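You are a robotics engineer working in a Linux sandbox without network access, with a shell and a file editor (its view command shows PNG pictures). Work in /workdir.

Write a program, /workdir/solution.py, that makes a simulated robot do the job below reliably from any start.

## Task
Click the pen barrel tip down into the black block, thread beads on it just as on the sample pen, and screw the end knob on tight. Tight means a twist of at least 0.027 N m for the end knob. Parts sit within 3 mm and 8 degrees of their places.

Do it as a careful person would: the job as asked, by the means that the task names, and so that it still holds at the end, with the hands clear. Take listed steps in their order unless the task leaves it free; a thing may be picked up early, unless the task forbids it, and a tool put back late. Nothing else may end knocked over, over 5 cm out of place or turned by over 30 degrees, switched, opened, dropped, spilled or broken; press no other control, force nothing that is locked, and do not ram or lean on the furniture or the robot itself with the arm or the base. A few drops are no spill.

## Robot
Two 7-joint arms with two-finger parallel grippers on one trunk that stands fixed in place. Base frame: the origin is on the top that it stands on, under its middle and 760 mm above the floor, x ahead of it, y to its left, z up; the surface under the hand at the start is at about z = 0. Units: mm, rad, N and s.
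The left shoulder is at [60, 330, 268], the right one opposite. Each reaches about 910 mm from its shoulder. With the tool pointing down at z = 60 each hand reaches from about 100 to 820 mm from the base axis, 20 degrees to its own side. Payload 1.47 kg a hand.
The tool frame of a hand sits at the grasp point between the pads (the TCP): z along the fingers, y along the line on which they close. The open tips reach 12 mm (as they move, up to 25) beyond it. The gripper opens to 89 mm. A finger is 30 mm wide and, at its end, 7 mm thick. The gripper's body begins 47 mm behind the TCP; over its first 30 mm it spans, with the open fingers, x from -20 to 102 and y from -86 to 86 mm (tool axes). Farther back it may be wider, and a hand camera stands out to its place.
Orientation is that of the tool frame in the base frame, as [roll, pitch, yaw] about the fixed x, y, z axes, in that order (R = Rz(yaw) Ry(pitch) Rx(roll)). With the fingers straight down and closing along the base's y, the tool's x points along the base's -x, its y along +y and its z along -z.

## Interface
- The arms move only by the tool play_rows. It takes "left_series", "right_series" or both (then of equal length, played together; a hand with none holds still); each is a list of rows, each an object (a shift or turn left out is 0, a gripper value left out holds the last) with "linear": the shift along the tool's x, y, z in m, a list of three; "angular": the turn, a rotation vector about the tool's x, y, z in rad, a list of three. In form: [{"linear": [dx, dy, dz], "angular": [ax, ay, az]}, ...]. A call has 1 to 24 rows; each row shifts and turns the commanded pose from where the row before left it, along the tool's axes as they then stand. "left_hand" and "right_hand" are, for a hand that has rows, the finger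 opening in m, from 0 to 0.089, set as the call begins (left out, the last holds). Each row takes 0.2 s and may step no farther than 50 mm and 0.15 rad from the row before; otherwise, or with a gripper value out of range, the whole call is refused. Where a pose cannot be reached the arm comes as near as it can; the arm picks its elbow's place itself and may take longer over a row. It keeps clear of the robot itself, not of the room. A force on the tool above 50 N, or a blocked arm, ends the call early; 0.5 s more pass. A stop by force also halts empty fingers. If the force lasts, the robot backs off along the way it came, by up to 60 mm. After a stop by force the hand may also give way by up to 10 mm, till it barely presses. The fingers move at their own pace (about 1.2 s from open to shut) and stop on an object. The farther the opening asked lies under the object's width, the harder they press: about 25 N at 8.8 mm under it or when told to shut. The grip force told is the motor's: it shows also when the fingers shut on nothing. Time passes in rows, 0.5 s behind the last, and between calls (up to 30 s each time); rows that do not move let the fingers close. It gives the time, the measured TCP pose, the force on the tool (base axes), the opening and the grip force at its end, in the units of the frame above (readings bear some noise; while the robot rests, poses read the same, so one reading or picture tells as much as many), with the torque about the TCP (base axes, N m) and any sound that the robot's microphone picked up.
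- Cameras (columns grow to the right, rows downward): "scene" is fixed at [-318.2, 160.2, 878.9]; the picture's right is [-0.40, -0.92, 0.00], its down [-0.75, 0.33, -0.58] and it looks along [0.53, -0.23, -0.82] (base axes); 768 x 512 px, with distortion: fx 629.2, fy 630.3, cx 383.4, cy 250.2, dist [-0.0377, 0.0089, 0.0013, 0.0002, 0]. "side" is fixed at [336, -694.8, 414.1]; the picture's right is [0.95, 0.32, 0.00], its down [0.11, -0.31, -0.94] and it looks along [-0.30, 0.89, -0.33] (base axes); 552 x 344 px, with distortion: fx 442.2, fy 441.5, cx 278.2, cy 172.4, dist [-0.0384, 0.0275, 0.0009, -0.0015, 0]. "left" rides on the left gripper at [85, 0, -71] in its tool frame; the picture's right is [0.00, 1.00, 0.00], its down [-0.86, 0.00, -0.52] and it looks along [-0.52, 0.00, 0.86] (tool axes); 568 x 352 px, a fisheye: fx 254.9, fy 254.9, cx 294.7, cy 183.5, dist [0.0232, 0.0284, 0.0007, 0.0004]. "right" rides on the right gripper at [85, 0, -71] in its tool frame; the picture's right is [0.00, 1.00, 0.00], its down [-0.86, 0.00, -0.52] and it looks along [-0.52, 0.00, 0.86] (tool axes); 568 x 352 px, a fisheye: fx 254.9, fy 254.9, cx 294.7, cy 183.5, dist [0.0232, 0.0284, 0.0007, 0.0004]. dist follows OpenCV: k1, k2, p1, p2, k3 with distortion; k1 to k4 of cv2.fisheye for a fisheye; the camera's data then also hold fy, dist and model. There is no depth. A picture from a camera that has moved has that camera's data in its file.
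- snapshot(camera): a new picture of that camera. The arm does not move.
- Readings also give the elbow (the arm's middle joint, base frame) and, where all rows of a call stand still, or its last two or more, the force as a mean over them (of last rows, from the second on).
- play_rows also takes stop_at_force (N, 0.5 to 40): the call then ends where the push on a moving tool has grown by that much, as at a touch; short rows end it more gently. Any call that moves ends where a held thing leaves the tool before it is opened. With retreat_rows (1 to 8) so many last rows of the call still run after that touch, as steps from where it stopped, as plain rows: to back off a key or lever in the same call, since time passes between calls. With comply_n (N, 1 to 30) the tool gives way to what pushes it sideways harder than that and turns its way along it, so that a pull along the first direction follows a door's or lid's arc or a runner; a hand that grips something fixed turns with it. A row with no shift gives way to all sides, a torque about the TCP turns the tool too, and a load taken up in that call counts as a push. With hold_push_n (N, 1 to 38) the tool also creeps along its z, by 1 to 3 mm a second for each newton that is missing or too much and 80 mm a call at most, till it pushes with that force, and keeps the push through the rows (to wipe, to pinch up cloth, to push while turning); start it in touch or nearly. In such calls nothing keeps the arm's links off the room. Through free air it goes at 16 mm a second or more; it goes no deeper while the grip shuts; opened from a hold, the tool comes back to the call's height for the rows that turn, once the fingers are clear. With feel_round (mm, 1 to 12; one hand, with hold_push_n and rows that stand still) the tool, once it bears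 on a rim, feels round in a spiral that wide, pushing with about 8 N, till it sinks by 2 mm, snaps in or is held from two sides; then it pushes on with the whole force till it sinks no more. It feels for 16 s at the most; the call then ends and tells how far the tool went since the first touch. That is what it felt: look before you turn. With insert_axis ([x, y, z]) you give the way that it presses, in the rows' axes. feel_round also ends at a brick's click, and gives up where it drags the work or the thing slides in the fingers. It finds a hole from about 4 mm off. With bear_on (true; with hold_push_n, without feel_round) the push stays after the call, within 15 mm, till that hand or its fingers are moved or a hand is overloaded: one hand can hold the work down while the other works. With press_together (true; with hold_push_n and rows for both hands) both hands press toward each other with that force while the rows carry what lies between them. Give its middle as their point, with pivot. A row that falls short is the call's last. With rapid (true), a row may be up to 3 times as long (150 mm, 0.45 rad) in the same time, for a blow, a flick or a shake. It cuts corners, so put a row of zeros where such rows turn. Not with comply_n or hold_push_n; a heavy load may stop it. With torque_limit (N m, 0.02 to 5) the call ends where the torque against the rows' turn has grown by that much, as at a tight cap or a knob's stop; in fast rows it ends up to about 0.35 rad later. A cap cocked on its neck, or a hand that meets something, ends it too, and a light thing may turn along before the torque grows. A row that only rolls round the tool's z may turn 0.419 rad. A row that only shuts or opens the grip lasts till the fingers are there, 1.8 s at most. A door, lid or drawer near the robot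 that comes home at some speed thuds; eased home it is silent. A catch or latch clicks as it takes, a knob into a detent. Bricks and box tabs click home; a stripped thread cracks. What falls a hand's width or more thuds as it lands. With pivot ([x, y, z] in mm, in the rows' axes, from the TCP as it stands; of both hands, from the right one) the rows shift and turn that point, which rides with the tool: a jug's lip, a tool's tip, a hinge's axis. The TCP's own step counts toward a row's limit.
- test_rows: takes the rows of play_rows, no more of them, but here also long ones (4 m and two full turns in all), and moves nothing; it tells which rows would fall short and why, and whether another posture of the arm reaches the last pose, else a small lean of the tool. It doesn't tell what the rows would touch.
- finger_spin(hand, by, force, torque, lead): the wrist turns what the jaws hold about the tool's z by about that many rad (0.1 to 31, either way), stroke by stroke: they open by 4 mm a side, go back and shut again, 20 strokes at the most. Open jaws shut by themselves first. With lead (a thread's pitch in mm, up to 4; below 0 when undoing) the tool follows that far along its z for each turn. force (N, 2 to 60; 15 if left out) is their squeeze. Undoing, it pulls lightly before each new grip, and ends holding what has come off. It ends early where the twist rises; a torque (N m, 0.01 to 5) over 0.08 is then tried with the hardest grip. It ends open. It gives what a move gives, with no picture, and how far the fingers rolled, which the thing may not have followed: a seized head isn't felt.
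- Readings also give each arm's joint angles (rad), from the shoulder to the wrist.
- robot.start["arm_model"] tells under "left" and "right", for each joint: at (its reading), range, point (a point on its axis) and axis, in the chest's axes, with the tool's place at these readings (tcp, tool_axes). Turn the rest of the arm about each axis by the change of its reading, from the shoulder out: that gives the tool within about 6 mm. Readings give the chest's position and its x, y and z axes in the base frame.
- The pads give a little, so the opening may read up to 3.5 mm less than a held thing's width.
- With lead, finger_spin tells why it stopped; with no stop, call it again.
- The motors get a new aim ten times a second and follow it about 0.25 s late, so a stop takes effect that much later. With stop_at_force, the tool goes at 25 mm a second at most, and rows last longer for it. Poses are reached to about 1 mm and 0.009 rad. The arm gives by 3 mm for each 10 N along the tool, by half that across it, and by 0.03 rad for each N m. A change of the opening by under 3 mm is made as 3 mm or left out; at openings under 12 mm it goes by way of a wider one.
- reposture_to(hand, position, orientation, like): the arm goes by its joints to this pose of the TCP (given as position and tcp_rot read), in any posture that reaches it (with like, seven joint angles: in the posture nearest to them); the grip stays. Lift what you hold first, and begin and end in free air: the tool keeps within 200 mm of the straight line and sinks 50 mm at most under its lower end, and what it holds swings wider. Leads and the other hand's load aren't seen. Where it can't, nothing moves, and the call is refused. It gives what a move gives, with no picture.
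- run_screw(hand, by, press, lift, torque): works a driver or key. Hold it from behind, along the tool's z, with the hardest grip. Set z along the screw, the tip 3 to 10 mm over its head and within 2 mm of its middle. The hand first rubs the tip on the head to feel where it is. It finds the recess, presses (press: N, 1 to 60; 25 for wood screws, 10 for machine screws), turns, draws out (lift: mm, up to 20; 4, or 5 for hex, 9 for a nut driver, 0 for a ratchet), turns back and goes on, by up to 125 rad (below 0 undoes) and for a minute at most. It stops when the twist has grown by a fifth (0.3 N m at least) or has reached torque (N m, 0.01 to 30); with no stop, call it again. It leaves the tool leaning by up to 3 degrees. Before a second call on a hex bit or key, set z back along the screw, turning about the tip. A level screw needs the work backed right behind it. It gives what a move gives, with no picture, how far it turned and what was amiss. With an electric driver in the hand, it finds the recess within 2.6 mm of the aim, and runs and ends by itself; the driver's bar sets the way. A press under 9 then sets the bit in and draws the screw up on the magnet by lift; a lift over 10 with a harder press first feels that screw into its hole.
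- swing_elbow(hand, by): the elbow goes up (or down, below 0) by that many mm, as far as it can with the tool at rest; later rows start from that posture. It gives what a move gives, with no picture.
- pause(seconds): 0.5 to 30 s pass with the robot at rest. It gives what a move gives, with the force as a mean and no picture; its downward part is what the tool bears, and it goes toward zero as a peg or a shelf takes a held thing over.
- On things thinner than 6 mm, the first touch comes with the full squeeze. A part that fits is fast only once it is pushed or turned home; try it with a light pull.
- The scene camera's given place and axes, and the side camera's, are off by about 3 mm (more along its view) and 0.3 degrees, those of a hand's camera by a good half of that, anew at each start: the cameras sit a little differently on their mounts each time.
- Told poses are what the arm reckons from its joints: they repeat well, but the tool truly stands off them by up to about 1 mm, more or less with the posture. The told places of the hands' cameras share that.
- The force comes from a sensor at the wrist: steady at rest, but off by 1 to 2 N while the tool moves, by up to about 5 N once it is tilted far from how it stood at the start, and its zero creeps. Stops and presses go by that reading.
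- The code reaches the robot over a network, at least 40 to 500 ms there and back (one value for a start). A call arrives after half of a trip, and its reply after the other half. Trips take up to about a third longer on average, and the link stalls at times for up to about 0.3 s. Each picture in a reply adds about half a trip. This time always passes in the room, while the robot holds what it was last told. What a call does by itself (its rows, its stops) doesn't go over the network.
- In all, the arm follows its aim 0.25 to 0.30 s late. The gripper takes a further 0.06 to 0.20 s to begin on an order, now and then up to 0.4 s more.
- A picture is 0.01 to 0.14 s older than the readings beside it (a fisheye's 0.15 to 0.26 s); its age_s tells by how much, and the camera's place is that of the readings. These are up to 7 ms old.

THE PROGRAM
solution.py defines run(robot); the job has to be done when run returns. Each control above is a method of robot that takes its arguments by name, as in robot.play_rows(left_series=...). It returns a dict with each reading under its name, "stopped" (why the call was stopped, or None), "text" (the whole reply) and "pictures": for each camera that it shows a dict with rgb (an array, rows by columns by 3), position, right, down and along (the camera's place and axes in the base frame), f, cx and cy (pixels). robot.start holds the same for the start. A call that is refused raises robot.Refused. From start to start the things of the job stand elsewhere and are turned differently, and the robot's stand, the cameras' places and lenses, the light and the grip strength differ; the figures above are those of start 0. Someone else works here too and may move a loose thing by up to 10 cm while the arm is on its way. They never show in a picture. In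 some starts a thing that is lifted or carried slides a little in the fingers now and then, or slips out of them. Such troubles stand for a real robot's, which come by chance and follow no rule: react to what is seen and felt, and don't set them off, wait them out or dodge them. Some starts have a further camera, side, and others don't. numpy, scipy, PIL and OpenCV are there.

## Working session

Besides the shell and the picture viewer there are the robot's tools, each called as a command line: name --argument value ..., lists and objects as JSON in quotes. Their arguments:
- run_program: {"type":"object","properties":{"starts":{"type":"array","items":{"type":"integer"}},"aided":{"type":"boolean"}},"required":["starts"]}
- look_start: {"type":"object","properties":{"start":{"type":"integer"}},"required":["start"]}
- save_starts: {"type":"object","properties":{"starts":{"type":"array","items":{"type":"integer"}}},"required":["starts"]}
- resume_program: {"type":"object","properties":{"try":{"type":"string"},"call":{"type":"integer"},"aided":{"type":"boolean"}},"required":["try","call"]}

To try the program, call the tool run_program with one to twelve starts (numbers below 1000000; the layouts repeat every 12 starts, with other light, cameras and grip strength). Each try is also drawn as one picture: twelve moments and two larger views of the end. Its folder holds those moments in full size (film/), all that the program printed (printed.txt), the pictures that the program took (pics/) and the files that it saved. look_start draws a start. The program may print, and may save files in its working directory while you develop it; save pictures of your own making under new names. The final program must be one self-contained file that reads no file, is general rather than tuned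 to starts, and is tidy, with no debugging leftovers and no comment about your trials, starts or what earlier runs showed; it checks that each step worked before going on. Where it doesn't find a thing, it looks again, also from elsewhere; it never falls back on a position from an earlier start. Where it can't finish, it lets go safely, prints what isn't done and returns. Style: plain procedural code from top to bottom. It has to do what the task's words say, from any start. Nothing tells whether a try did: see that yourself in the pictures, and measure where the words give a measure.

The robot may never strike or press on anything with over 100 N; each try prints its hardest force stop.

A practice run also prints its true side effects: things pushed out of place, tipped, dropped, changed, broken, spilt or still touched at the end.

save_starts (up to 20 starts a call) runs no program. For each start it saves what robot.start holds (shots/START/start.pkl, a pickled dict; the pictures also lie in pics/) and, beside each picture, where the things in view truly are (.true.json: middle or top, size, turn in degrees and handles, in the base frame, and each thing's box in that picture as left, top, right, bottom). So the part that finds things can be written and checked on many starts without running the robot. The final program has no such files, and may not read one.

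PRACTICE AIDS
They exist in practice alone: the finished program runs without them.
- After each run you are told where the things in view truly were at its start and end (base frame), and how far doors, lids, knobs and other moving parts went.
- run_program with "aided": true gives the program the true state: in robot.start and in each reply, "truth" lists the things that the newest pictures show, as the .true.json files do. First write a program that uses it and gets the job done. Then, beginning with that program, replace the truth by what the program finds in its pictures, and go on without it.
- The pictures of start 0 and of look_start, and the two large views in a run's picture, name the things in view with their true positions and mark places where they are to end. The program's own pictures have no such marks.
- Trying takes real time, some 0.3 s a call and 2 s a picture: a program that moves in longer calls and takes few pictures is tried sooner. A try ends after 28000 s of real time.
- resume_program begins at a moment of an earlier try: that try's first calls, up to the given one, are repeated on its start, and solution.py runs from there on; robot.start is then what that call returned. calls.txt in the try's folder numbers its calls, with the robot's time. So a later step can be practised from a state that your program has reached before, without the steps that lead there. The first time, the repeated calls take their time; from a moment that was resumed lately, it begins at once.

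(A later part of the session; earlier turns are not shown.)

```bash
cd /workdir; cat src/h_rod.py src/i_read.py src/j_barrel.py src/k_loose.py src/l_look.py dev/hook.py dev/s1.py
```

```text
ROD = 1.5  # radius of the barrel's rod


def fit_rod_tip(view, guess, span, bare):
    """The middle of the upright rod's end, at the guess' height, and how plainly it shows; bare is the rod's free length."""
    side = ROD * unit(np.cross(guess - view["eye"], UP))
    disc = circle(ROD - 0.15, UP, 16)
    shank = lines([[s - UP, s - min(bare, 14) * UP] for s in (side, -side)], 1)
    beyond = lines([[s + 3.5 * UP, s + 7 * UP] for s in (side, -side)], 1)

    def rate(offsets):
        tips = (guess + offsets @ np.eye(3)[:2])[:, None]
        end, below, above = (edge(view, tips + points, along) for points, along in (disc, shank, beyond))
        return 0.5 * end + 0.5 * below - 0.3 * np.maximum(above, 0)

    offset, rating = search(rate, [0, 0], span, 0.4)
    return guess + [*offset, 0], rating


KNOB_TINT = np.array([82.0, 3.0, 10.0])  # bare steel


def pen_axis(view, foot):
    """The foot of an upright pen, set right across the line of sight by the edges of its barrel."""
    side = unit(np.cross(foot - view["eye"], UP))
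    points, along = lines([[foot + d * side + 62 * UP, foot + d * side + 92 * UP] for d in (-6, 6)], 1.5)
    offset, _ = search(lambda x: edge(view, points + x[:, None] * side, along, 1.5), [0], 5, 0.5, 1)
    return foot + offset * side


def read_pen(views, foot, top):
    """The beads of an upright pen, from its barrel up to about a height: a list of (kind, tint)."""
    heights = np.arange(SHOULDER - 2.5, top + 2.6, 0.5)
    ratings, tints = {}, {}
    for kind in ("round", "spacer"):
        levels = np.arange(0.25 - HALF[kind], HALF[kind], 0.5)
        radii = np.interp(levels, PROFILE[kind][:, 1], PROFILE[kind][:, 0])
        outline, fronts = 0, []
        for view in views:
            middles = (pen_axis(view, foot) + np.outer(heights + HALF[kind], UP))[:, None]
            front = unit((view["eye"] - foot) * [1, 1, 0])
            for turn in (-90, -30, -15, 0, 15, 30, 90):
                points = np.outer(levels, UP) + np.outer(radii, about_z(turn) @ front)
                if abs(turn) == 90:
                    outline += edge(view, middles + points, unit(np.gradient(points, axis=0))) / (2 * len(views))
                else:
                    fronts.append(colours(view, project(view, middles + points)))
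        rows = np.median(fronts, 0) * [0.4, 1, 1]
        uneven = np.sqrt(np.linalg.norm(rows - np.median(rows, 1, keepdims=True), axis=-1)).mean(-1)
        ratings[kind] = outline - uneven
        tints[kind] = [tint(patch[:, 2:-2]) for patch in np.swapaxes(fronts, 0, 1)]
    seams = 0
    for view in views:
        front = pen_axis(view, foot) + 6 * unit((view["eye"] - foot) * [1, 1, 0])
        below, above = (colours(view, project(view, front + np.outer(heights + d, UP))) for d in (-1.5, 1.5))
        seams += 2 * (np.sqrt(np.linalg.norm((above - below) * [0.4, 1, 1], axis=-1)) - 4) / len(views)
    usual = np.percentile(ratings["round"], 60)
    best = [(seam if k <= 10 else -np.inf, []) for k, seam in enumerate(seams)]
    for k in range(len(heights)):
        for kind in ratings:
            for steps in round(4 * HALF[kind]) + np.array([-1, 0, 1]):
                if k + steps < len(heights):
                    rating = best[k][0] + (ratings[kind][k] - usual) * 2 * HALF[kind] + seams[k + steps] - 3
                    if rating > best[k + steps][0]:
                        best[k + steps] = (rating, best[k][1] + [(kind, tints[kind][k])])
    return max(best[-11:], key=lambda entry: entry[0])[1]


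# Half of the barrel's outline, as (distance along its axis toward the rod, radius), from the place where it is held.
BARREL_OUTLINE = np.array([[[-51, 3], [-41, 6]], [[-41, 6], [26.5, 6]], [[26.5, 6], [26.5, 2]], [[30, ROD], [108, ROD]]])
BARREL_TIP = 60.5  # from where it is held


def lilac(lab):
    return lab[..., 1] - lab[..., 2]


def fit_barrel(views, guess, span):
    """The place to hold a lying barrel and the azimuth of its rod, as x, y, z, azimuth; and how plainly it shows."""
    halves = [np.insert(BARREL_OUTLINE * [1, sign], 2, 0, axis=2) for sign in (1, -1)]
    points, along = lines(np.concatenate(halves), 3)
    ends = np.abs(along[:, 1]) > 0.1
    middle = np.outer(np.arange(-36, 24, 4), [1, 0, 0])

    def rate(poses):
        total = 0
        for view in views:
            outline, turned = placed(points, poses), placed(along, poses * [0, 0, 0, 1])
            total += edge(view, outline[:, ~ends], turned[:, ~ends], 1.2) + 0.3 * edge(view, outline[:, ends], turned[:, ends], 1.2)
            body, past, before = (lilac(colours(view, project(view, placed(part, poses)))).mean(-1)
                                  for part in (middle, middle[:2] + [66, 0, 0], middle[:2] + [55, 0, 0]))
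            total += np.clip(body, -30, 10) / 40 + np.clip(before - past, 0, 40) / 80
        return total / len(views)

    return search(rate, guess, span, [2, 2, 3.25, 2])


def find_barrel(views):
    fits = []
    points = lattice(np.arange(-150, 380, 2), np.arange(-330, 330, 2), 13)
    for view in views:
        shade = ndimage.gaussian_filter(lilac(colours(view, project(view, points))), 0.7)
        ridge = (shade - ndimage.grey_opening(shade, (13, 13)) > 15) & (shade > 0) & in_sight(view, points)
        labels, count = ndimage.label(ndimage.binary_closing(ridge, iterations=2))
        for label in np.flatnonzero(np.bincount(labels.ravel())[1:] > 80) + 1:
            spot = points[labels == label]
            _, spread, axes = np.linalg.svd(spot - spot.mean(0), full_matrices=False)
            length, width = spread[:2] * np.sqrt(12 / len(spot))
            if 40 < length < 100 and width < 22:
                fits += [fit_barrel([view], [*(spot.mean(0) + 8 * way)[:2], 13, azimuth(way)], [6, 6, 0, 4]) + (view,)
                         for way in (axes[0], -axes[0])]
    best = (None, -np.inf)
    for guess, _, view in sorted(fits, key=lambda fit: -fit[1])[:4]:
        seeing = [v for v in views if in_sight(v, guess[:3])]
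        for height in (6, 19.5):
            place = guess[:3] + (guess[:3] - view["eye"]) * (height - guess[2]) / (guess[2] - view["eye"][2])
            best = max(best, fit_barrel(seeing, [*place, guess[3]], [2, 2, 0, 2]), key=lambda fit: fit[1])
    return best


def examine(views, guess, span, floors=(0, MAT_TOP)):
    """A loose part near a guess: its best fit as each kind, its place and its tint."""
    fits = {kind: max((fit_part(views, kind, np.array([*guess[:2], floor + HALF[kind]]), span) for floor in floors),
                      key=lambda fit: fit[1]) for kind in PROFILE}
    middle, rating = max(fits.values(), key=lambda fit: fit[1])
    return {"fits": fits, "middle": middle, "rating": rating, "tint": part_tint(views, middle)}


def find_parts(views, middle, half):
    """The loose parts within half of a place, in x and y."""
    ratings = 0
    for height in (7, 13):
        points = lattice(middle[0] + np.arange(-half, half), middle[1] + np.arange(-half, half), height)
        sights = [in_sight(view, points) for view in views]
        ratings = np.maximum(ratings, sum(roundness(view, points) * s for view, s in zip(views, sights)) / np.maximum(sum(sights), 1))
    ratings *= np.min([trunk_distance(points)] + [box_distance(points, *box) for box in ROOM.values()], 0) > 4
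    parts = [examine([view for view, s in zip(views, sights) if s[i]] or views, points[i], 3)
             for i in peaks(ratings, 13, 20) if ratings[i] > 0.45]
    return [part for part in parts if part["rating"] > 0.6]


def misfit(wanted, part):
    """How badly a part matches a wanted (kind, tint)."""
    kind, colour = wanted
    rating = part["fits"][kind][1]
    return np.linalg.norm(colour - part["tint"]) / 20 + 1.5 * (part["rating"] - rating) + 2 * max(1.4 - rating, 0)


def match(wanted, parts):
    """For each wanted (kind, tint) the part that is to be it, or None."""
    costs = np.full((len(wanted), len(parts) + len(wanted)), WORST_MISFIT)
    costs[:, :len(parts)] = [[misfit(one, part) for part in parts] for one in wanted]
    return [parts[k] if k < len(parts) else None for k in linear_sum_assignment(costs)[1]]


# ---------------------------------------------------------------- looking the work over

WORK = {}  # what has been found: the places of the mat, the block and the rod's tip, and the loose parts


def view_of(hand, picture):
    place, axes = pose(hand)
    if gap(hand) > 88:
        MOUNT[hand] = max(MOUNT.get(hand, (None, -np.inf)), find_mount(picture, place, axes), key=lambda fit: fit[1])
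    return make_view(picture, place, axes, MOUNT[hand][0], gap(hand))


def look(robot, hand):
    robot.pause(seconds=0.5)
    return view_of(hand, note(robot.snapshot(camera=hand))["pictures"][hand])


def looking_at(target, distance, toward, slant):
    """The tool pose whose camera has a target amid its free view, from an azimuth and slanting off the vertical."""
    axes = tool_axes(toward, slant - 13)
    eye = target + distance * (np.sin(np.radians(slant)) * heading(toward) + np.cos(np.radians(slant)) * UP)
    return eye - axes @ [85, 0, -71], axes


def view_from(robot, hand, target, distance, azimuths, slant):
    """Look at a target from the best of some sides, farther off if need be. Gives a list of one view, or of none."""
    for farther in (0, 40, 90):
        poses = [looking_at(target, distance + farther, toward, slant) for toward in azimuths]
        way = go(robot, hand, [[(place + max(290 - place[2], 0) * UP, axes), (place, axes)] for place, axes in poses], least=19)
        if way:
            move(robot, hand, *way[1])
            view = look(robot, hand)
            move(robot, hand, *way[0])
            return [view]
    return []


def overview(robot, attempt):
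    """Views of the whole work place; each attempt takes them from other sides."""
    park(robot, "left")
    set_fingers(robot, "right", 89)
    turn = (0, 15, -15)[attempt % 3]
    sides = [([150, -40, 0], 410, (170, 180, 190), 0), ([120, 20, 0], 470, (-30, -22), 42), ([120, 40, 0], 470, (22, 14), 42)]
    return [view for target, distance, azimuths, slant in sides
            for view in view_from(robot, "right", np.array(target, float), distance, np.add(azimuths, turn), slant)]


def find_layout(robot):
    """Find the sample, the block and the mat, and give the views that showed them."""
    ROOM["unseen"] = (np.array([220, 0, 100]), np.array([200, 280, 100]), 0)
    for attempt in range(3):
        views = overview(robot, attempt)
        if len(views) < 2:
            continue
        (foot, sample_rating), (top, yaw, block_rating) = find_sample(views), find_block(views)
        log('layout', foot, sample_rating, top, yaw, block_rating, find_mats(views))  #DEV
        if sample_rating > 0.8 and block_rating > 4:
            del ROOM["unseen"]
            ROOM["sample"] = (foot + 95 * UP, np.array([8, 8, 95]), 0)
            ROOM["stand"] = (foot + 24 * UP, np.array([32, 32, 24]), 0)
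            set_block(top, yaw)
            WORK["sample"], WORK["mats"] = foot, find_mats(views)
            return views
    raise Trouble("the sample pen or the block is not to be seen")


def set_block(top, yaw):
    WORK["block"] = (top, yaw)
    ROOM["block"] = (top * [1, 1, 0.5], np.array([BLOCK_HALF, BLOCK_HALF, BLOCK_TOP / 2]), yaw)


def side_views(robot, foot, attempt):
    """Two views of an upright pen from its side."""
    turn = (0, -25, 20)[attempt % 3]
    return [view for azimuths in ((-50, -40, -30), (0, 10, -10))
            for view in view_from(robot, "right", foot * [1, 1, 0] + 140 * UP, 180, np.add(azimuths, turn), 75)]


def survey(robot, middle, attempt=0):
    """Find the loose parts round a place, from above and from two sides."""
    turn = 40 * attempt
    views = view_from(robot, "right", middle, 240, np.arange(0, 360, 30) + turn / 4, 0)
    for azimuths in (np.arange(-150, -59, 30), np.arange(-30, 91, 30)):
        views += view_from(robot, "right", middle, 240, azimuths + turn, 20)
    return find_parts(views, middle, 150) if views else []


def read_sample(robot):
    """The parts to put on, as (kind, tint) from the barrel up, once the mat is seen to hold them all."""
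    set_fingers(robot, "right", 89)
    for attempt in range(3):
        views = side_views(robot, WORK["sample"], attempt)
        if not views:
            continue
        wanted = read_pen(views, WORK["sample"], STACK_TOP) + [("knob", KNOB_TINT)]
        log('sample', [(k, t.round().tolist()) for k, t in wanted])  #DEV
        for mat in WORK["mats"]:
            WORK["mat"], WORK["parts"] = mat, survey(robot, mat, attempt)
            log_parts(wanted)  #DEV
            missing = sum(part is None for part in match(wanted, WORK["parts"]))
            if missing == 0 or (attempt == 2 and missing < 3):
                return wanted
            if missing < len(wanted) / 2:
                break
    raise Trouble("the loose parts do not match the sample")


import pickle, sys, traceback
np.set_printoptions(precision=2,suppress=True,linewidth=200)
SHOTS=[];TRUTH=[]
KINDS={'round bead':'round','spacer bead':'spacer','end knob':'knob'}
def log(*a): print('%6.1f'%NOW.get('time_s',0),*['%.2f'%x if isinstance(x,(float,np.floating)) else x for x in a]);sys.stdout.flush()
def true_near(at,names=None):
    c=[t for t in TRUTH if names is None and t['name'] in KINDS or names and t['name'] in names]
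    if not c: return ''
    t=min(c,key=lambda t:np.linalg.norm(t['centre']-at));return 'TRUE %s %s off %s tilt %s'%(t['name'][:5],t['centre'],(at-t['centre']).round(1),t['tilt'])
def log_parts(wanted):
    M=match(wanted,WORK['parts'])
    for w,p in zip(wanted,M):
        if p is None: log('  want',w[0],'NONE')
        else: log('  want',w[0],p['fits'][w[0]][0],'misfit',misfit(w,p),'ratings',np.array([f[1] for f in p['fits'].values()]),p['tint'].round(),true_near(p['fits'][w[0]][0]))
    for p in WORK['parts']:
        if not any(p is m for m in M): log('  extra',p['middle'],p['rating'],p['tint'].round(),'least misfit',min(misfit(w,p) for w in wanted))
def look(robot,hand):
    robot.pause(seconds=0.5)
    r=note(robot.snapshot(camera=hand));p=r['pictures'][hand]
    T=r.get('truth') or []
    if isinstance(T,dict): T=T.get('things',T)
    TRUTH[:]=T
    d={k:(np.asarray(v).tolist() if k!='rgb' else cv2.imencode('.png',np.asarray(v)[:,:,::-1])[1].tobytes()) for k,v in p.items()}
    f=sys._getframe(1);tag=f.f_code.co_name
    if tag=='view_from':
        f=f.f_back
        while f.f_code.co_name.startswith('<'): f=f.f_back
        tag=f.f_code.co_name
    SHOTS.append(dict(tag=tag,camera=hand,pic=d,truth=list(T),now={k:v for k,v in NOW.items() if k.startswith(('left_','right_','time'))}))
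    log('shot',len(SHOTS)-1,tag)
    return view_of(hand,p)
real_run=globals().get('run')
def run(robot):
    out=sys.stdout;sys.stdout=open('log.txt','w')
    try: (globals().get('trial') or real_run)(robot)
    except Exception: print('CRASH',traceback.format_exc())
    finally: pickle.dump(SHOTS,open('shots.pkl','wb'));sys.stdout.flush()
def trial(robot):
    note(robot.start)
    for hand in OTHER: view_of(hand,robot.start['pictures'][hand])
    views=find_layout(robot)
    log('barrel',find_barrel(views))
    read_sample(robot)
```

```bash
cd /workdir; cat dev/e7.py dev/dbg.py dev/lib.py dev/data.py cam.py; ls runs | tail -30
```

```text
def go(robot,hand,ways,opening,spare=()):
    r=plan(hand,ways,opening,spare)
    if not r: print('  NO PLAN'); return None
    s=travel(robot,hand,r[0][2])
    if s or r[0][0]<10: print('  travel',hand,s,'score %.1f'%r[0][0])
    return ways[r[0][1]]
def camera_at(place,toward,lean):
    A=tool_axes(toward,lean); return np.asarray(place,float)-A@[85,0,-71],A
def intool(hand,t):
    p,A=pose(hand); return (np.array(t['centre'])-p)@A
def near(names,at,d=40):
    c=[t for t in TRUTH['last'] if t['name'] in names and np.linalg.norm(np.array(t['centre'])-at)<d]
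    return min(c,key=lambda t:np.linalg.norm(np.array(t['centre'])-at)) if c else None
def moved(tag):
    for t in TRUTH['last']:
        if t['name'] in FIRST:
            d=min(np.linalg.norm(np.array(t['centre'])-c) for c in FIRST[t['name']])
            key=(t['name'],tuple(np.round(np.array(t['centre'])/6)))
            if d>2.5 and t['centre'][2]<50 and key not in SEEN: SEEN.add(key); print('  MOVED',tag,t['name'],t['centre'],t['yaw'],t['tilt'],'by %.0f'%d,NOW['time_s'])
FIRST={};SEEN=set()
def look(robot,c,tag):
    snap(robot,c,tag)
    for t in TRUTH['last']:
        if t['name'] not in FIRST and tag=='over': FIRST[t['name']]=[np.array(u['centre']) for u in TRUTH[t['name']]]
    moved(tag)
    if 'heard' in NOW: print('  HEARD',tag,NOW.pop('heard'))
def barrel(robot):
    play(robot,'left',[{}],25)
    for attempt in range(3):
        bar=tr('pen barrel'); az=(bar['yaw']+360)%360-180; g=np.array(bar['centre'])-25*heading(az)
        A=tool_axes(az,15);p=g-18*A[:,2]
        go(robot,'left',[[(p+UP*240,A),(p,A)]],25); look(robot,'left','bar240')
        move(robot,'left',p+UP*60,A); look(robot,'left','bar60')
        if np.linalg.norm(np.array(tr('pen barrel')['centre'])-bar['centre'])<3: break
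        shift(robot,'left',UP*180)
    g[2]=min(g[2],19.5);p=g-18*A[:,2]
    settle(robot,'left',p+UP*15,A)
    s=move(robot,'left',p,A,stop_at_force=4)
    set_fingers(robot,'left',0);look(robot,'left','bargrip');print('barrel grip',s,gap('left'),intool('left',tr('pen barrel')))
    s=shift(robot,'left',UP*240);look(robot,'left','barup');print('  up',s,gap('left'),intool('left',tr('pen barrel')),tr('pen barrel')['tilt'])
    b=tr('steel pen block');a=b['yaw']+120; a=a+60*np.round((175-a)/60)
    A=tool_axes(a,-75);p=np.r_[b['centre'][:2],48+60.5]-18*A[:,2]
    go(robot,'left',[[(p+UP*200,A),(p-UP*38,A)]],12,spare=('block',))
    look(robot,'left','barhigh')
    move(robot,'left',p+UP*30,A);look(robot,'left','bar30');b=tr('steel pen block');t=tr('pen barrel');print('  over',gap('left'),intool('left',t),t['tilt'])
    if gap('left')<8: raise Trouble('barrel lost')
    p=pose('left')[0]+np.r_[b['centre'][:2],48+85.5]-t['centre']
    settle(robot,'left',p+UP*5,A);look(robot,'left','bar5')
    f0=np.array(NOW['left_force']);NOW.pop('heard',None)
    for k in range(22):
        f=np.array(NOW['left_force'])-f0
        stp=shift(robot,'left',np.r_[f[:2],0]*0.15-UP*(3 if k else 10))
        if stp or f[2]>20 or 'heard' in NOW: break
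    st('left','  in');NOW.pop('heard',None)
    s=shift(robot,'left',-UP*4);st('left','  home')
    set_fingers(robot,'left',30);look(robot,'left','barin');show('pen barrel')
    shift(robot,'left',-heading(a)*60);look(robot,'left','barback');shift(robot,'left',UP*200)
    print(travel(robot,'left',PARK))
def pick_ways(at,h,lean):
    ways=[];d=0 if lean==0 else (4 if h>4 else 1.5)*(1-lean/60)
    for z in np.arange(-105,181,15):
        A=tool_axes(z,lean);p=np.r_[at[:2],at[2]-h+0.3]+d*heading(z)-25*A[:,2]-A[:,0]*(15 if lean else 5)
        ways.append([(p+UP*250+heading(z)*lean*2,A),(p+UP*25+heading(z)*lean*0.6,A),(p,A)])
    return ways
def said(): print('   |'.join(l for l in NOW['text'].split('\n') if not l.startswith(('left_','right_','chest','right joints','left joints'))))
def job(robot):
    note(robot.start); absorb(robot.start)
    print(travel(robot,'left',PARK))
    play(robot,'right',[{}],89)
    go(robot,'right',[[camera_at((330,0,330),0,0)]],89);look(robot,'right','over')
    play(robot,'right',[{}],23)
    go(robot,'right',[[camera_at((120,-50,400),z,-13)] for z in (170,180,190)],23);look(robot,'right','over')
    snap(robot,'scene','scene');sp=room()
    for zs in ((-50,-40,-30),(0,10,-10)):
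        w=go(robot,'right',[[camera_at(np.r_[sp,285]+175*heading(z),z,62),camera_at(np.r_[sp,185]+175*heading(z),z,62)] for z in zs],23)
        move(robot,'right',*w[1]);look(robot,'right','sample');move(robot,'right',*w[0])
    print(travel(robot,'right',PARK))
    look(robot,'left','cal89');play(robot,'left',[{}],25)
    b=tr('steel pen block')
    go(robot,'left',[[camera_at(np.r_[b['centre'][:2],260],z,-13)] for z in (-120,-90,-60,-30,0,30,60,90,120,150,180)],25);look(robot,'left','block')
    barrel(robot); room()
    t=tr('pen barrel')
    if t['centre'][2]<90 or t['centre'][2]>98: raise Trouble('not seated')
    pen=np.r_[t['centre'][:2],180.5]
    ROOM['pen']=(np.r_[pen[:2],90],np.array([8,8,91]),0)
    play(robot,'right',[{}],23)
    T=json.loads(json.dumps(SHOTS[0]['truth'])); B9=[t for t in T if t['name'] in('round bead','spacer bead')]
    print(len(B9),'beads')
    for i,x in enumerate(B9):
        h=5.7 if x['name']=='round bead' else 3.0
        for attempt in range(3):
            at=np.array(x['centre']);at[2]=h+(6 if at[2]-h>3 else 0)
            opts=[]
            for lean in (0,12,20,28):
                ways=pick_ways(at,h,lean); r=plan('right',ways,22)
                if r: opts.append((r[0][0],lean,ways,r))
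                if r and r[0][0]>19:break
            _,lean,ways,r=max(opts,key=lambda o:o[0])
            (p1,A),(p2,_),(p,_)=ways[r[0][1]]
            if r[0][0]<12: print('SKIP',i,r[0][0]);break
            s=travel(robot,'right',r[0][2]);look(robot,'right','high%d'%i)
            print('BEAD',i,x['name'],x['centre'],'lean',lean,'az %.0f'%azimuth(A[:,0]),'score %.1f'%r[0][0],s)
            if s: raise Trouble(s)
            move(robot,'right',p2,A);look(robot,'right','near%d'%i)
            y=near([x['name']],at,3)
            if np.linalg.norm(pose('right')[0]-p2)>4: print('SKIP stuck',joints('right'),joints('left'));move(robot,'right',p1);break
            if y is None:
                shift(robot,'right',UP*230);snap(robot,'scene','scene')
                c=[t for t in TRUTH[x['name']] if t['centre'][2]<50 and min(np.linalg.norm(np.array(t['centre'])-u['centre']) for u in B9[i+1:]+[{'centre':[0,0,999]}])>3]
                print('  not there',[(t['centre'],t['tilt']) for t in c])
                if not c: raise Trouble('lost')
                x=c[0];continue
            settle(robot,'right',p+UP*3,A)
            s=move(robot,'right',p-UP*3,A,stop_at_force=2);dz=(pose('right')[0]-p)[2]
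            shift(robot,'right',UP*0.5)
            set_fingers(robot,'right',0);look(robot,'right','grip%d'%i);g0=gap('right')
            held=(at-pose('right')[0])@pose('right')[1]
            s=move(robot,'right',p2) or move(robot,'right',p1); look(robot,'right','up%d'%i)
            y=near([x['name']],pose('right')[0]-UP*20);print('  dz %.1f'%dz,'gap',g0,gap('right'),'held',held,'up',s,y and (intool('right',y),y['tilt']))
            A=tool_axes(0,lean);p=pen+UP*(h+4)-A@held
            if y:
                go(robot,'right',[[(p+UP*60,A),(p-UP*20,A)]],14,spare=('pen',))
                settle(robot,'right',p+UP*14,A);look(robot,'right','rod%d'%i)
                y=near([x['name']],pose('right')[0]-UP*20);print('  rod',gap('right'),y and (intool('right',y),y['tilt']))
            if y is None or gap('right')<8:
                shift(robot,'right',UP*40);snap(robot,'scene','scene');play(robot,'right',[{}],23)
                c=[t for t in TRUTH[x['name']] if t['centre'][2]<90 and min(np.linalg.norm(np.array(t['centre'])-u['centre']) for u in B9[i+1:]+[{'centre':[0,0,999]}])>3]
                print('  SLIPPED',[(t['centre'],t['tilt']) for t in c])
                if not c or 20<c[0]['tilt']<160: break
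                x=c[0];continue
            if np.linalg.norm(intool('right',y)-held)>2.6: print('  SLID');held=intool('right',y);p=pen+UP*(h+4)-A@held
            settle(robot,'right',p,A)
            stp=move(robot,'right',p-UP*(2*h+4+(3 if i<8 else -6)),A,stop_at_force=6)
            if stp:
                st('right','  down');look(robot,'right','stuck%d'%i)
                note(robot.play_rows(right_series=[{}]*3,hold_push_n=3,feel_round=3,insert_axis=(A.T@-UP).tolist()));said()
            set_fingers(robot,'right',23);NOW.pop('heard',None)
            shift(robot,'right',UP*80);look(robot,'right','after%d'%i)
            print('  stack',sorted(t['centre'][2] for t in TRUTH['last'] if 'bead' in t['name'] and np.linalg.norm(np.array(t['centre'][:2])-pen[:2])<5))
            break
    snap(robot,'scene','scene')
    x=tr('end knob');ways=[]
    for z in np.arange(-105,181,15):
        A=tool_axes(z,0);p=np.r_[x['centre'][:2],x['centre'][2]-4]-25*A[:,2];ways.append([(p+UP*250,A),(p,A)])
    (p1,A),(p,_)=go(robot,'right',ways,22);look(robot,'right','highk')
    move(robot,'right',p+UP*22,A);look(robot,'right','neark');settle(robot,'right',p,A);set_fingers(robot,'right',0);look(robot,'right','gripk');print('KNOB',gap('right'),intool('right',tr('end knob')))
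    shift(robot,'right',UP*250);look(robot,'right','upk')
    A=tool_axes(0,0);p=pen+UP*(4+3)-25*A[:,2]
    go(robot,'right',[[(p+UP*60,A),(p-UP*10,A)]],14,spare=('pen',))
    settle(robot,'right',p+UP*12,A);look(robot,'right','rodk');print('  rod',gap('right'),intool('right',tr('end knob')))
    settle(robot,'right',p,A);look(robot,'right','tipk')
    stp=move(robot,'right',p-UP*12,A,stop_at_force=3);st('right','down');look(robot,'right','onk');show('end knob');show('pen barrel')
    for k in range(6):
        r=note(robot.finger_spin(hand='right',by=31,lead=0.5,torque=0.04,force=15));said();st('right');look(robot,'right','spun');show('end knob')
        if r['stopped'] or r['fingers rolled']<15: break
    print(r['text'])
    p,A=pose('right');move(robot,'right',p,tool_axes(60,0));set_fingers(robot,'right',0);st('right')
    for k in range(12):
        play(robot,'right',[{'angular':[0,0,0.08]}]);r=note(robot.pause(seconds=1));look(robot,'right','turn')
        print(k,'%.1f'%azimuth(pose('right')[1][:,0]),NOW['right_moment'],tr('end knob')['yaw'],tr('pen barrel')['yaw'],tr('end knob')['centre'][2],tr('steel pen block')['yaw'])
    set_fingers(robot,'right',23)
    shift(robot,'right',UP*80);look(robot,'right','end');show('end knob')
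import sys
def run(robot):
    sys.stdout=open('log.txt','w')
    try: job(robot)
    except Exception as e:
        import traceback;print('TROUBLE',traceback.format_exc())
    finally: dump();sys.stdout.flush()
import json, pickle
np.set_printoptions(precision=2,suppress=True,linewidth=170)
TRUTH={}; SHOTS=[]
def snap(robot,c,tag=''):
    r=note(robot.snapshot(camera=c)); absorb(r); p=r['pictures'][c]
    d={k:(np.asarray(v).tolist() if k!='rgb' else cv2.imencode('.png',np.asarray(v)[:,:,::-1])[1].tobytes()) for k,v in p.items()}
    SHOTS.append(dict(tag=tag,camera=c,pic=d,truth=r.get('truth'),now={k:v for k,v in NOW.items() if k.startswith(('left_','right_','time'))}))
    return p
def dump(): pickle.dump(SHOTS,open('shots.pkl','wb'))
def absorb(r):
    T=r.get('truth') or []
    if isinstance(T,dict): T=T.get('things',T)
    TRUTH['last']=T
    for n in set(t['name'] for t in T): TRUTH[n]=[t for t in T if t['name']==n]
def tr(n,i=0): return TRUTH[n][i]
def show(n): print('   TRUE',n,[(t['centre'],t['yaw'],t['tilt']) for t in TRUTH.get(n,[])])
def st(h,tag=''):
    print(tag,h,np.array(NOW[h+'_position']),'F',NOW[h+'_force'],'M',NOW[h+'_moment'],'gap',gap(h),NOW[h+'_finger_force'],'t',NOW['time_s'],NOW.get('stopped') or '',[ (k,v) for k,v in NOW.items() if 'sound' in k or 'heard' in k])
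PARK=np.array([-1.57,0.1,1.0,1.7,0,1.4,1.5])
def room():
    b=tr('steel pen block'); sp=[152,90] if b['centre'][1]<-40 else [202,140]
    ROOM['block']=(np.array(b['centre']),np.array([35,35,24]),b['yaw'])
    ROOM['stand']=(np.array([*sp,24]),np.array([30,32,24]),0)
    ROOM['sample']=(np.array([*sp,95]),np.array([8,8,95]),0)
    return np.array(sp,float)
import glob,sys,json,pickle,time
sys.path[:0]=['/workdir','/workdir/dev']
for _f in sorted(glob.glob('/workdir/src/*.py')): exec(compile(open(_f).read(),_f,'exec'))
np.set_printoptions(precision=2,suppress=True,linewidth=170)
def truth(s):
    return json.load(open(f'/workdir/shots/{s%12}/pics/000_scene.true.json'))['things']
def room_from(s):
    T=truth(s); g=lambda n:[t for t in T if t['name']==n]
    b=g('steel pen block')[0]; sp=[152,90] if s%12 in (2,3,5) else [202,140]
    ROOM.clear()
    ROOM['block']=(np.array(b['centre']),np.array([35,35,24]),b['yaw'])
    ROOM['stand']=(np.array([*sp,24]),np.array([30,32,24]),0)
    ROOM['sample']=(np.array([*sp,95]),np.array([8,8,95]),0)
    return b,g('pen barrel')[0],g('round bead')+g('spacer bead'),g('end knob')[0]
def why(hand,q,opening,other=None):
    pts,rad=arm_balls(hand,q,opening,LOAD.get(hand)); link=np.concatenate([LINK_BALLS[:,0],np.full(len(rad)-len(LINK_BALLS),7)])
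    out={}
    def put(n,d): i=np.argmin(d); out[n]=(round(float(d[i])),int(link[i]),int(i-len(LINK_BALLS)) if link[i]==7 else int(i))
    put('trunk',np.where(link>=3,trunk_distance(pts)-rad,999))
    put('table',np.where(np.arange(len(rad))<len(LINK_BALLS)+len(HAND_BALLS),pts[:,2]-rad,999))
    for n,b in ROOM.items(): put(n,box_distance(pts,*b)-rad)
    fp,fr=arm_balls(OTHER[hand],*(other or (joints(OTHER[hand]),gap(OTHER[hand]))))
    put('other',np.where(link>=3,(np.linalg.norm(pts[:,None]-fp,axis=-1)-fr).min(1)-rad,999))
    put('own',np.where(link>=6,(np.linalg.norm(pts[:,None]-pts[link<=2],axis=-1)-rad[link<=2]).min(1)-rad,999))
    return {k:v for k,v in out.items() if v[0]<30}
exec(open('/workdir/dev/lib.py').read())
import cam,os
from cam import shots,RUNS,RUNS2,tool,fgap,grid,crop,things,gam
def mounts(run,L):
    M={}
    s=int(run.split('start')[1])
    for h in('left','right'):
        S=[x for x in L if x['camera']==h and fgap(x)>88]
        if S: M[h]=find_mount(S[0]['pic'],*tool(S[0]))[0]
        elif s<20:
            d=pickle.load(open(f'/workdir/shots/{s}/start.pkl','rb'))
            M[h]=find_mount(d['pictures'][h],np.array(d[h+'_position']),Rotation.from_euler('xyz',d[h+'_tcp_rot']).as_matrix())[0]
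    return M
def views(run,pick=lambda t:True):
    L=shots(run);M=mounts(run,L);out=[]
    for s in L:
        if s['camera']!='scene' and pick(s['tag']):
            v=make_view(s['pic'],*tool(s),M[s['camera']],fgap(s));v.update(tag=s['tag'],truth=s['truth'],rgb=s['pic']['rgb'],tool=tool(s),gap=fgap(s),run=run,hand=s['camera'],pic=s['pic']);out.append(v)
    return out
def flat(v,o,a,b,ha,hb,ppm,g=0.8):
    x=np.arange(-ha,ha,1/ppm)+0.5/ppm;y=np.arange(-hb,hb,1/ppm)+0.5/ppm
    m=project(v,np.array(o,float)+x[None,:,None]*np.array(a)+y[:,None,None]*np.array(b)).astype(np.float32)
    return gam(cv2.remap(v['rgb'],m,None,cv2.INTER_CUBIC)[:,:,::-1].copy(),g)
def zoom(v,P,h=24,k=4,marks=(),label=None,g=0.8,hv=None):
    c=project(v,np.array(P,float));hv=hv or h
    Mx=np.array([[k,0,-k*(c[0]-h)],[0,k,-k*(c[1]-hv)]])
    im=gam(cv2.warpAffine(v['rgb'],Mx,(int(2*h*k),int(2*hv*k)),flags=cv2.INTER_CUBIC)[:,:,::-1].copy(),g)
    for i,m in enumerate(marks):
        for u in project(v,np.array(m,float)).reshape(-1,2):
            q=Mx@[*u,1];cv2.circle(im,(int(round(q[0])),int(round(q[1]))),0 if k<4 else 1,[(0,255,0),(0,0,255),(255,0,0)][i%3],-1)
    if label is not None: cv2.putText(im,str(label),(2,12),0,0.42,(255,255,255),1)
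    return im
def tget(v,*n): return [t for t in v['truth'] if t['name'] in n]
def true_sample(run): return np.array([152,90.] if int(run.split('start')[1])%12 in(2,3,5) else [202,140.])
def table(rows,nkey,names=''):
    G={}
    for r in rows: G.setdefault(tuple(r[:nkey]),[]).append(r[nkey:])
    print(names)
    for k,v in sorted(G.items()):
        v=np.array(v,float);print(*k,len(v),' | '.join('%.2f±%.2f'%(m,s) for m,s in zip(v.mean(0),v.std(0))))
import numpy as np, cv2, json, pickle
def project(c, P):
    P=np.asarray(P,float); d=P-np.asarray(c['position'])
    x=d@np.asarray(c['right']); y=d@np.asarray(c['down']); z=d@np.asarray(c['along'])
    k=c['dist']
    if c['model']=='fisheye':
        r=np.hypot(x,y); th=np.arctan2(r,z); t2=th*th
        s=th*(1+t2*(k[0]+t2*(k[1]+t2*(k[2]+t2*k[3]))))/np.maximum(r,1e-9)
        u=x*s; v=y*s
    else:
        a=x/z;b=y/z;r2=a*a+b*b; f=1+r2*(k[0]+r2*(k[1]+r2*k[4]))
        u=a*f+2*k[2]*a*b+k[3]*(r2+2*a*a); v=b*f+k[2]*(r2+2*b*b)+2*k[3]*a*b
    return np.stack([u*c['f']+c['cx'],v*c['fy']+c['cy']],-1)
def load(png):
    c=json.load(open(png[:-4]+'.json')); c['rgb']=cv2.imread(png)[:,:,::-1].copy(); return c
def rays(c, uv):
    uv=np.asarray(uv,float); a=(uv[...,0]-c['cx'])/c['f']; b=(uv[...,1]-c['cy'])/c['fy']; k=c['dist']
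    if c['model']=='fisheye':
        rd=np.hypot(a,b); th=rd.copy()
        for _ in range(12):
            t2=th*th; th=th-(th*(1+t2*(k[0]+t2*(k[1]+t2*(k[2]+t2*k[3]))))-rd)/(1+t2*(3*k[0]+t2*(5*k[1]+t2*(7*k[2]+t2*9*k[3]))))
        s=np.sin(th)/np.maximum(rd,1e-9); x=a*s;y=b*s;z=np.cos(th)
    else:
        x=a.copy();y=b.copy()
        for _ in range(8):
            r2=x*x+y*y; f=1+r2*(k[0]+r2*(k[1]+r2*k[4]))
            x,y=(a-2*k[2]*x*y-k[3]*(r2+2*x*x))/f,(b-k[2]*(r2+2*y*y)-2*k[3]*x*y)/f
        z=np.ones_like(x)
    d=x[...,None]*np.asarray(c['right'])+y[...,None]*np.asarray(c['down'])+z[...,None]*np.asarray(c['along'])
    return d/np.linalg.norm(d,axis=-1,keepdims=True)
def onplane(c,uv,z):
    d=rays(c,uv); o=np.asarray(c['position']); return o+d*((z-o[2])/d[...,2])[...,None]
def tri(obs):
    A=np.zeros((3,3));b=np.zeros(3)
    for c,uv in obs:
        d=rays(c,np.array(uv,float)); M=np.eye(3)-np.outer(d,d); A+=M;b+=M@np.asarray(c['position'])
    return np.linalg.solve(A,b)
def start(s): return pickle.load(open(f'shots/{s}/start.pkl','rb'))
def ortho(c,o,u,v,hu,hv,ppm,grid=0):
    a=np.arange(-hu,hu,1/ppm);b=np.arange(-hv,hv,1/ppm)
    P=np.array(o,float)+a[None,:,None]*np.array(u)+b[:,None,None]*np.array(v)
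    m=project(c,P).astype(np.float32)
    im=cv2.remap(c['rgb'],m[...,0],m[...,1],cv2.INTER_CUBIC)[:,:,::-1].copy()
    if grid:
        for x in np.arange(-(hu//grid)*grid,hu,grid):
            for y in np.arange(-(hv//grid)*grid,hv,grid):
                cv2.circle(im,(int((x+hu)*ppm),int((y+hv)*ppm)),2 if x==0 or y==0 else 1,(0,0,255) if x==0 or y==0 else (0,255,0),-1)
    return im
def gam(im,g=0.6): return (255*(im/255.)**g).astype(np.uint8)
def shots(run):
    L=pickle.load(open(f'/workdir/runs/{run}/shots.pkl','rb'))
    for s in L:
        p=s['pic']; p['rgb']=cv2.imdecode(np.frombuffer(p['rgb'],np.uint8),1)[:,:,::-1].copy()
        for k in ('position','right','down','along'): p[k]=np.array(p[k])
    return L
def crop(p,x0,x1,y0,y1,k=3,g=1,label=None):
    im=cv2.resize(gam(p['rgb'][y0:y1,x0:x1,::-1],g),None,fx=k,fy=k,interpolation=cv2.INTER_CUBIC)
    if label: cv2.putText(im,str(label),(3,14),0,0.5,(255,255,255),1)
    return im
RUNS=['010_start1']+['019_start%d'%s for s in (2,3,4,5,7,8)]
def things(s,n): return [t for t in s['truth'] if t['name'] in n]
from scipy.spatial.transform import Rotation
RUNS2=['023_start%d'%s for s in range(102,112)]
def tool(s):
    h=s['camera'];n=s['now'];return np.array(n[h+'_position']),Rotation.from_euler('xyz',n[h+'_tcp_rot']).as_matrix()
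def fgap(s): return s['now'][s['camera']+'_finger_gap']
def grid(ims,cols,out='v/a.png'):
    h=max(i.shape[0] for i in ims);w=max(i.shape[1] for i in ims)
    M=np.zeros((h*((len(ims)+cols-1)//cols),w*cols,3),np.uint8)
    for k,i in enumerate(ims): M[k//cols*h:k//cols*h+i.shape[0],k%cols*w:k%cols*w+i.shape[1]]=i if i.ndim==3 else i[...,None]
    cv2.imwrite(out,M)
def calib(run):
    import os
    f='/workdir/v/calib.pkl';C=pickle.load(open(f,'rb')) if os.path.exists(f) else {}
    return C.get(run)
009_start0
010_start0
010_start1
011_start0
012_start0
013_start0
014_start0
015_start0
016_start0
017_start0
018_start0
019_start2
019_start3
019_start4
019_start5
019_start7
019_start8
020_start7
021_start4
022_start4
023_start102
023_start103
023_start104
023_start105
023_start106
023_start107
023_start108
023_start109
023_start110
023_start111
```

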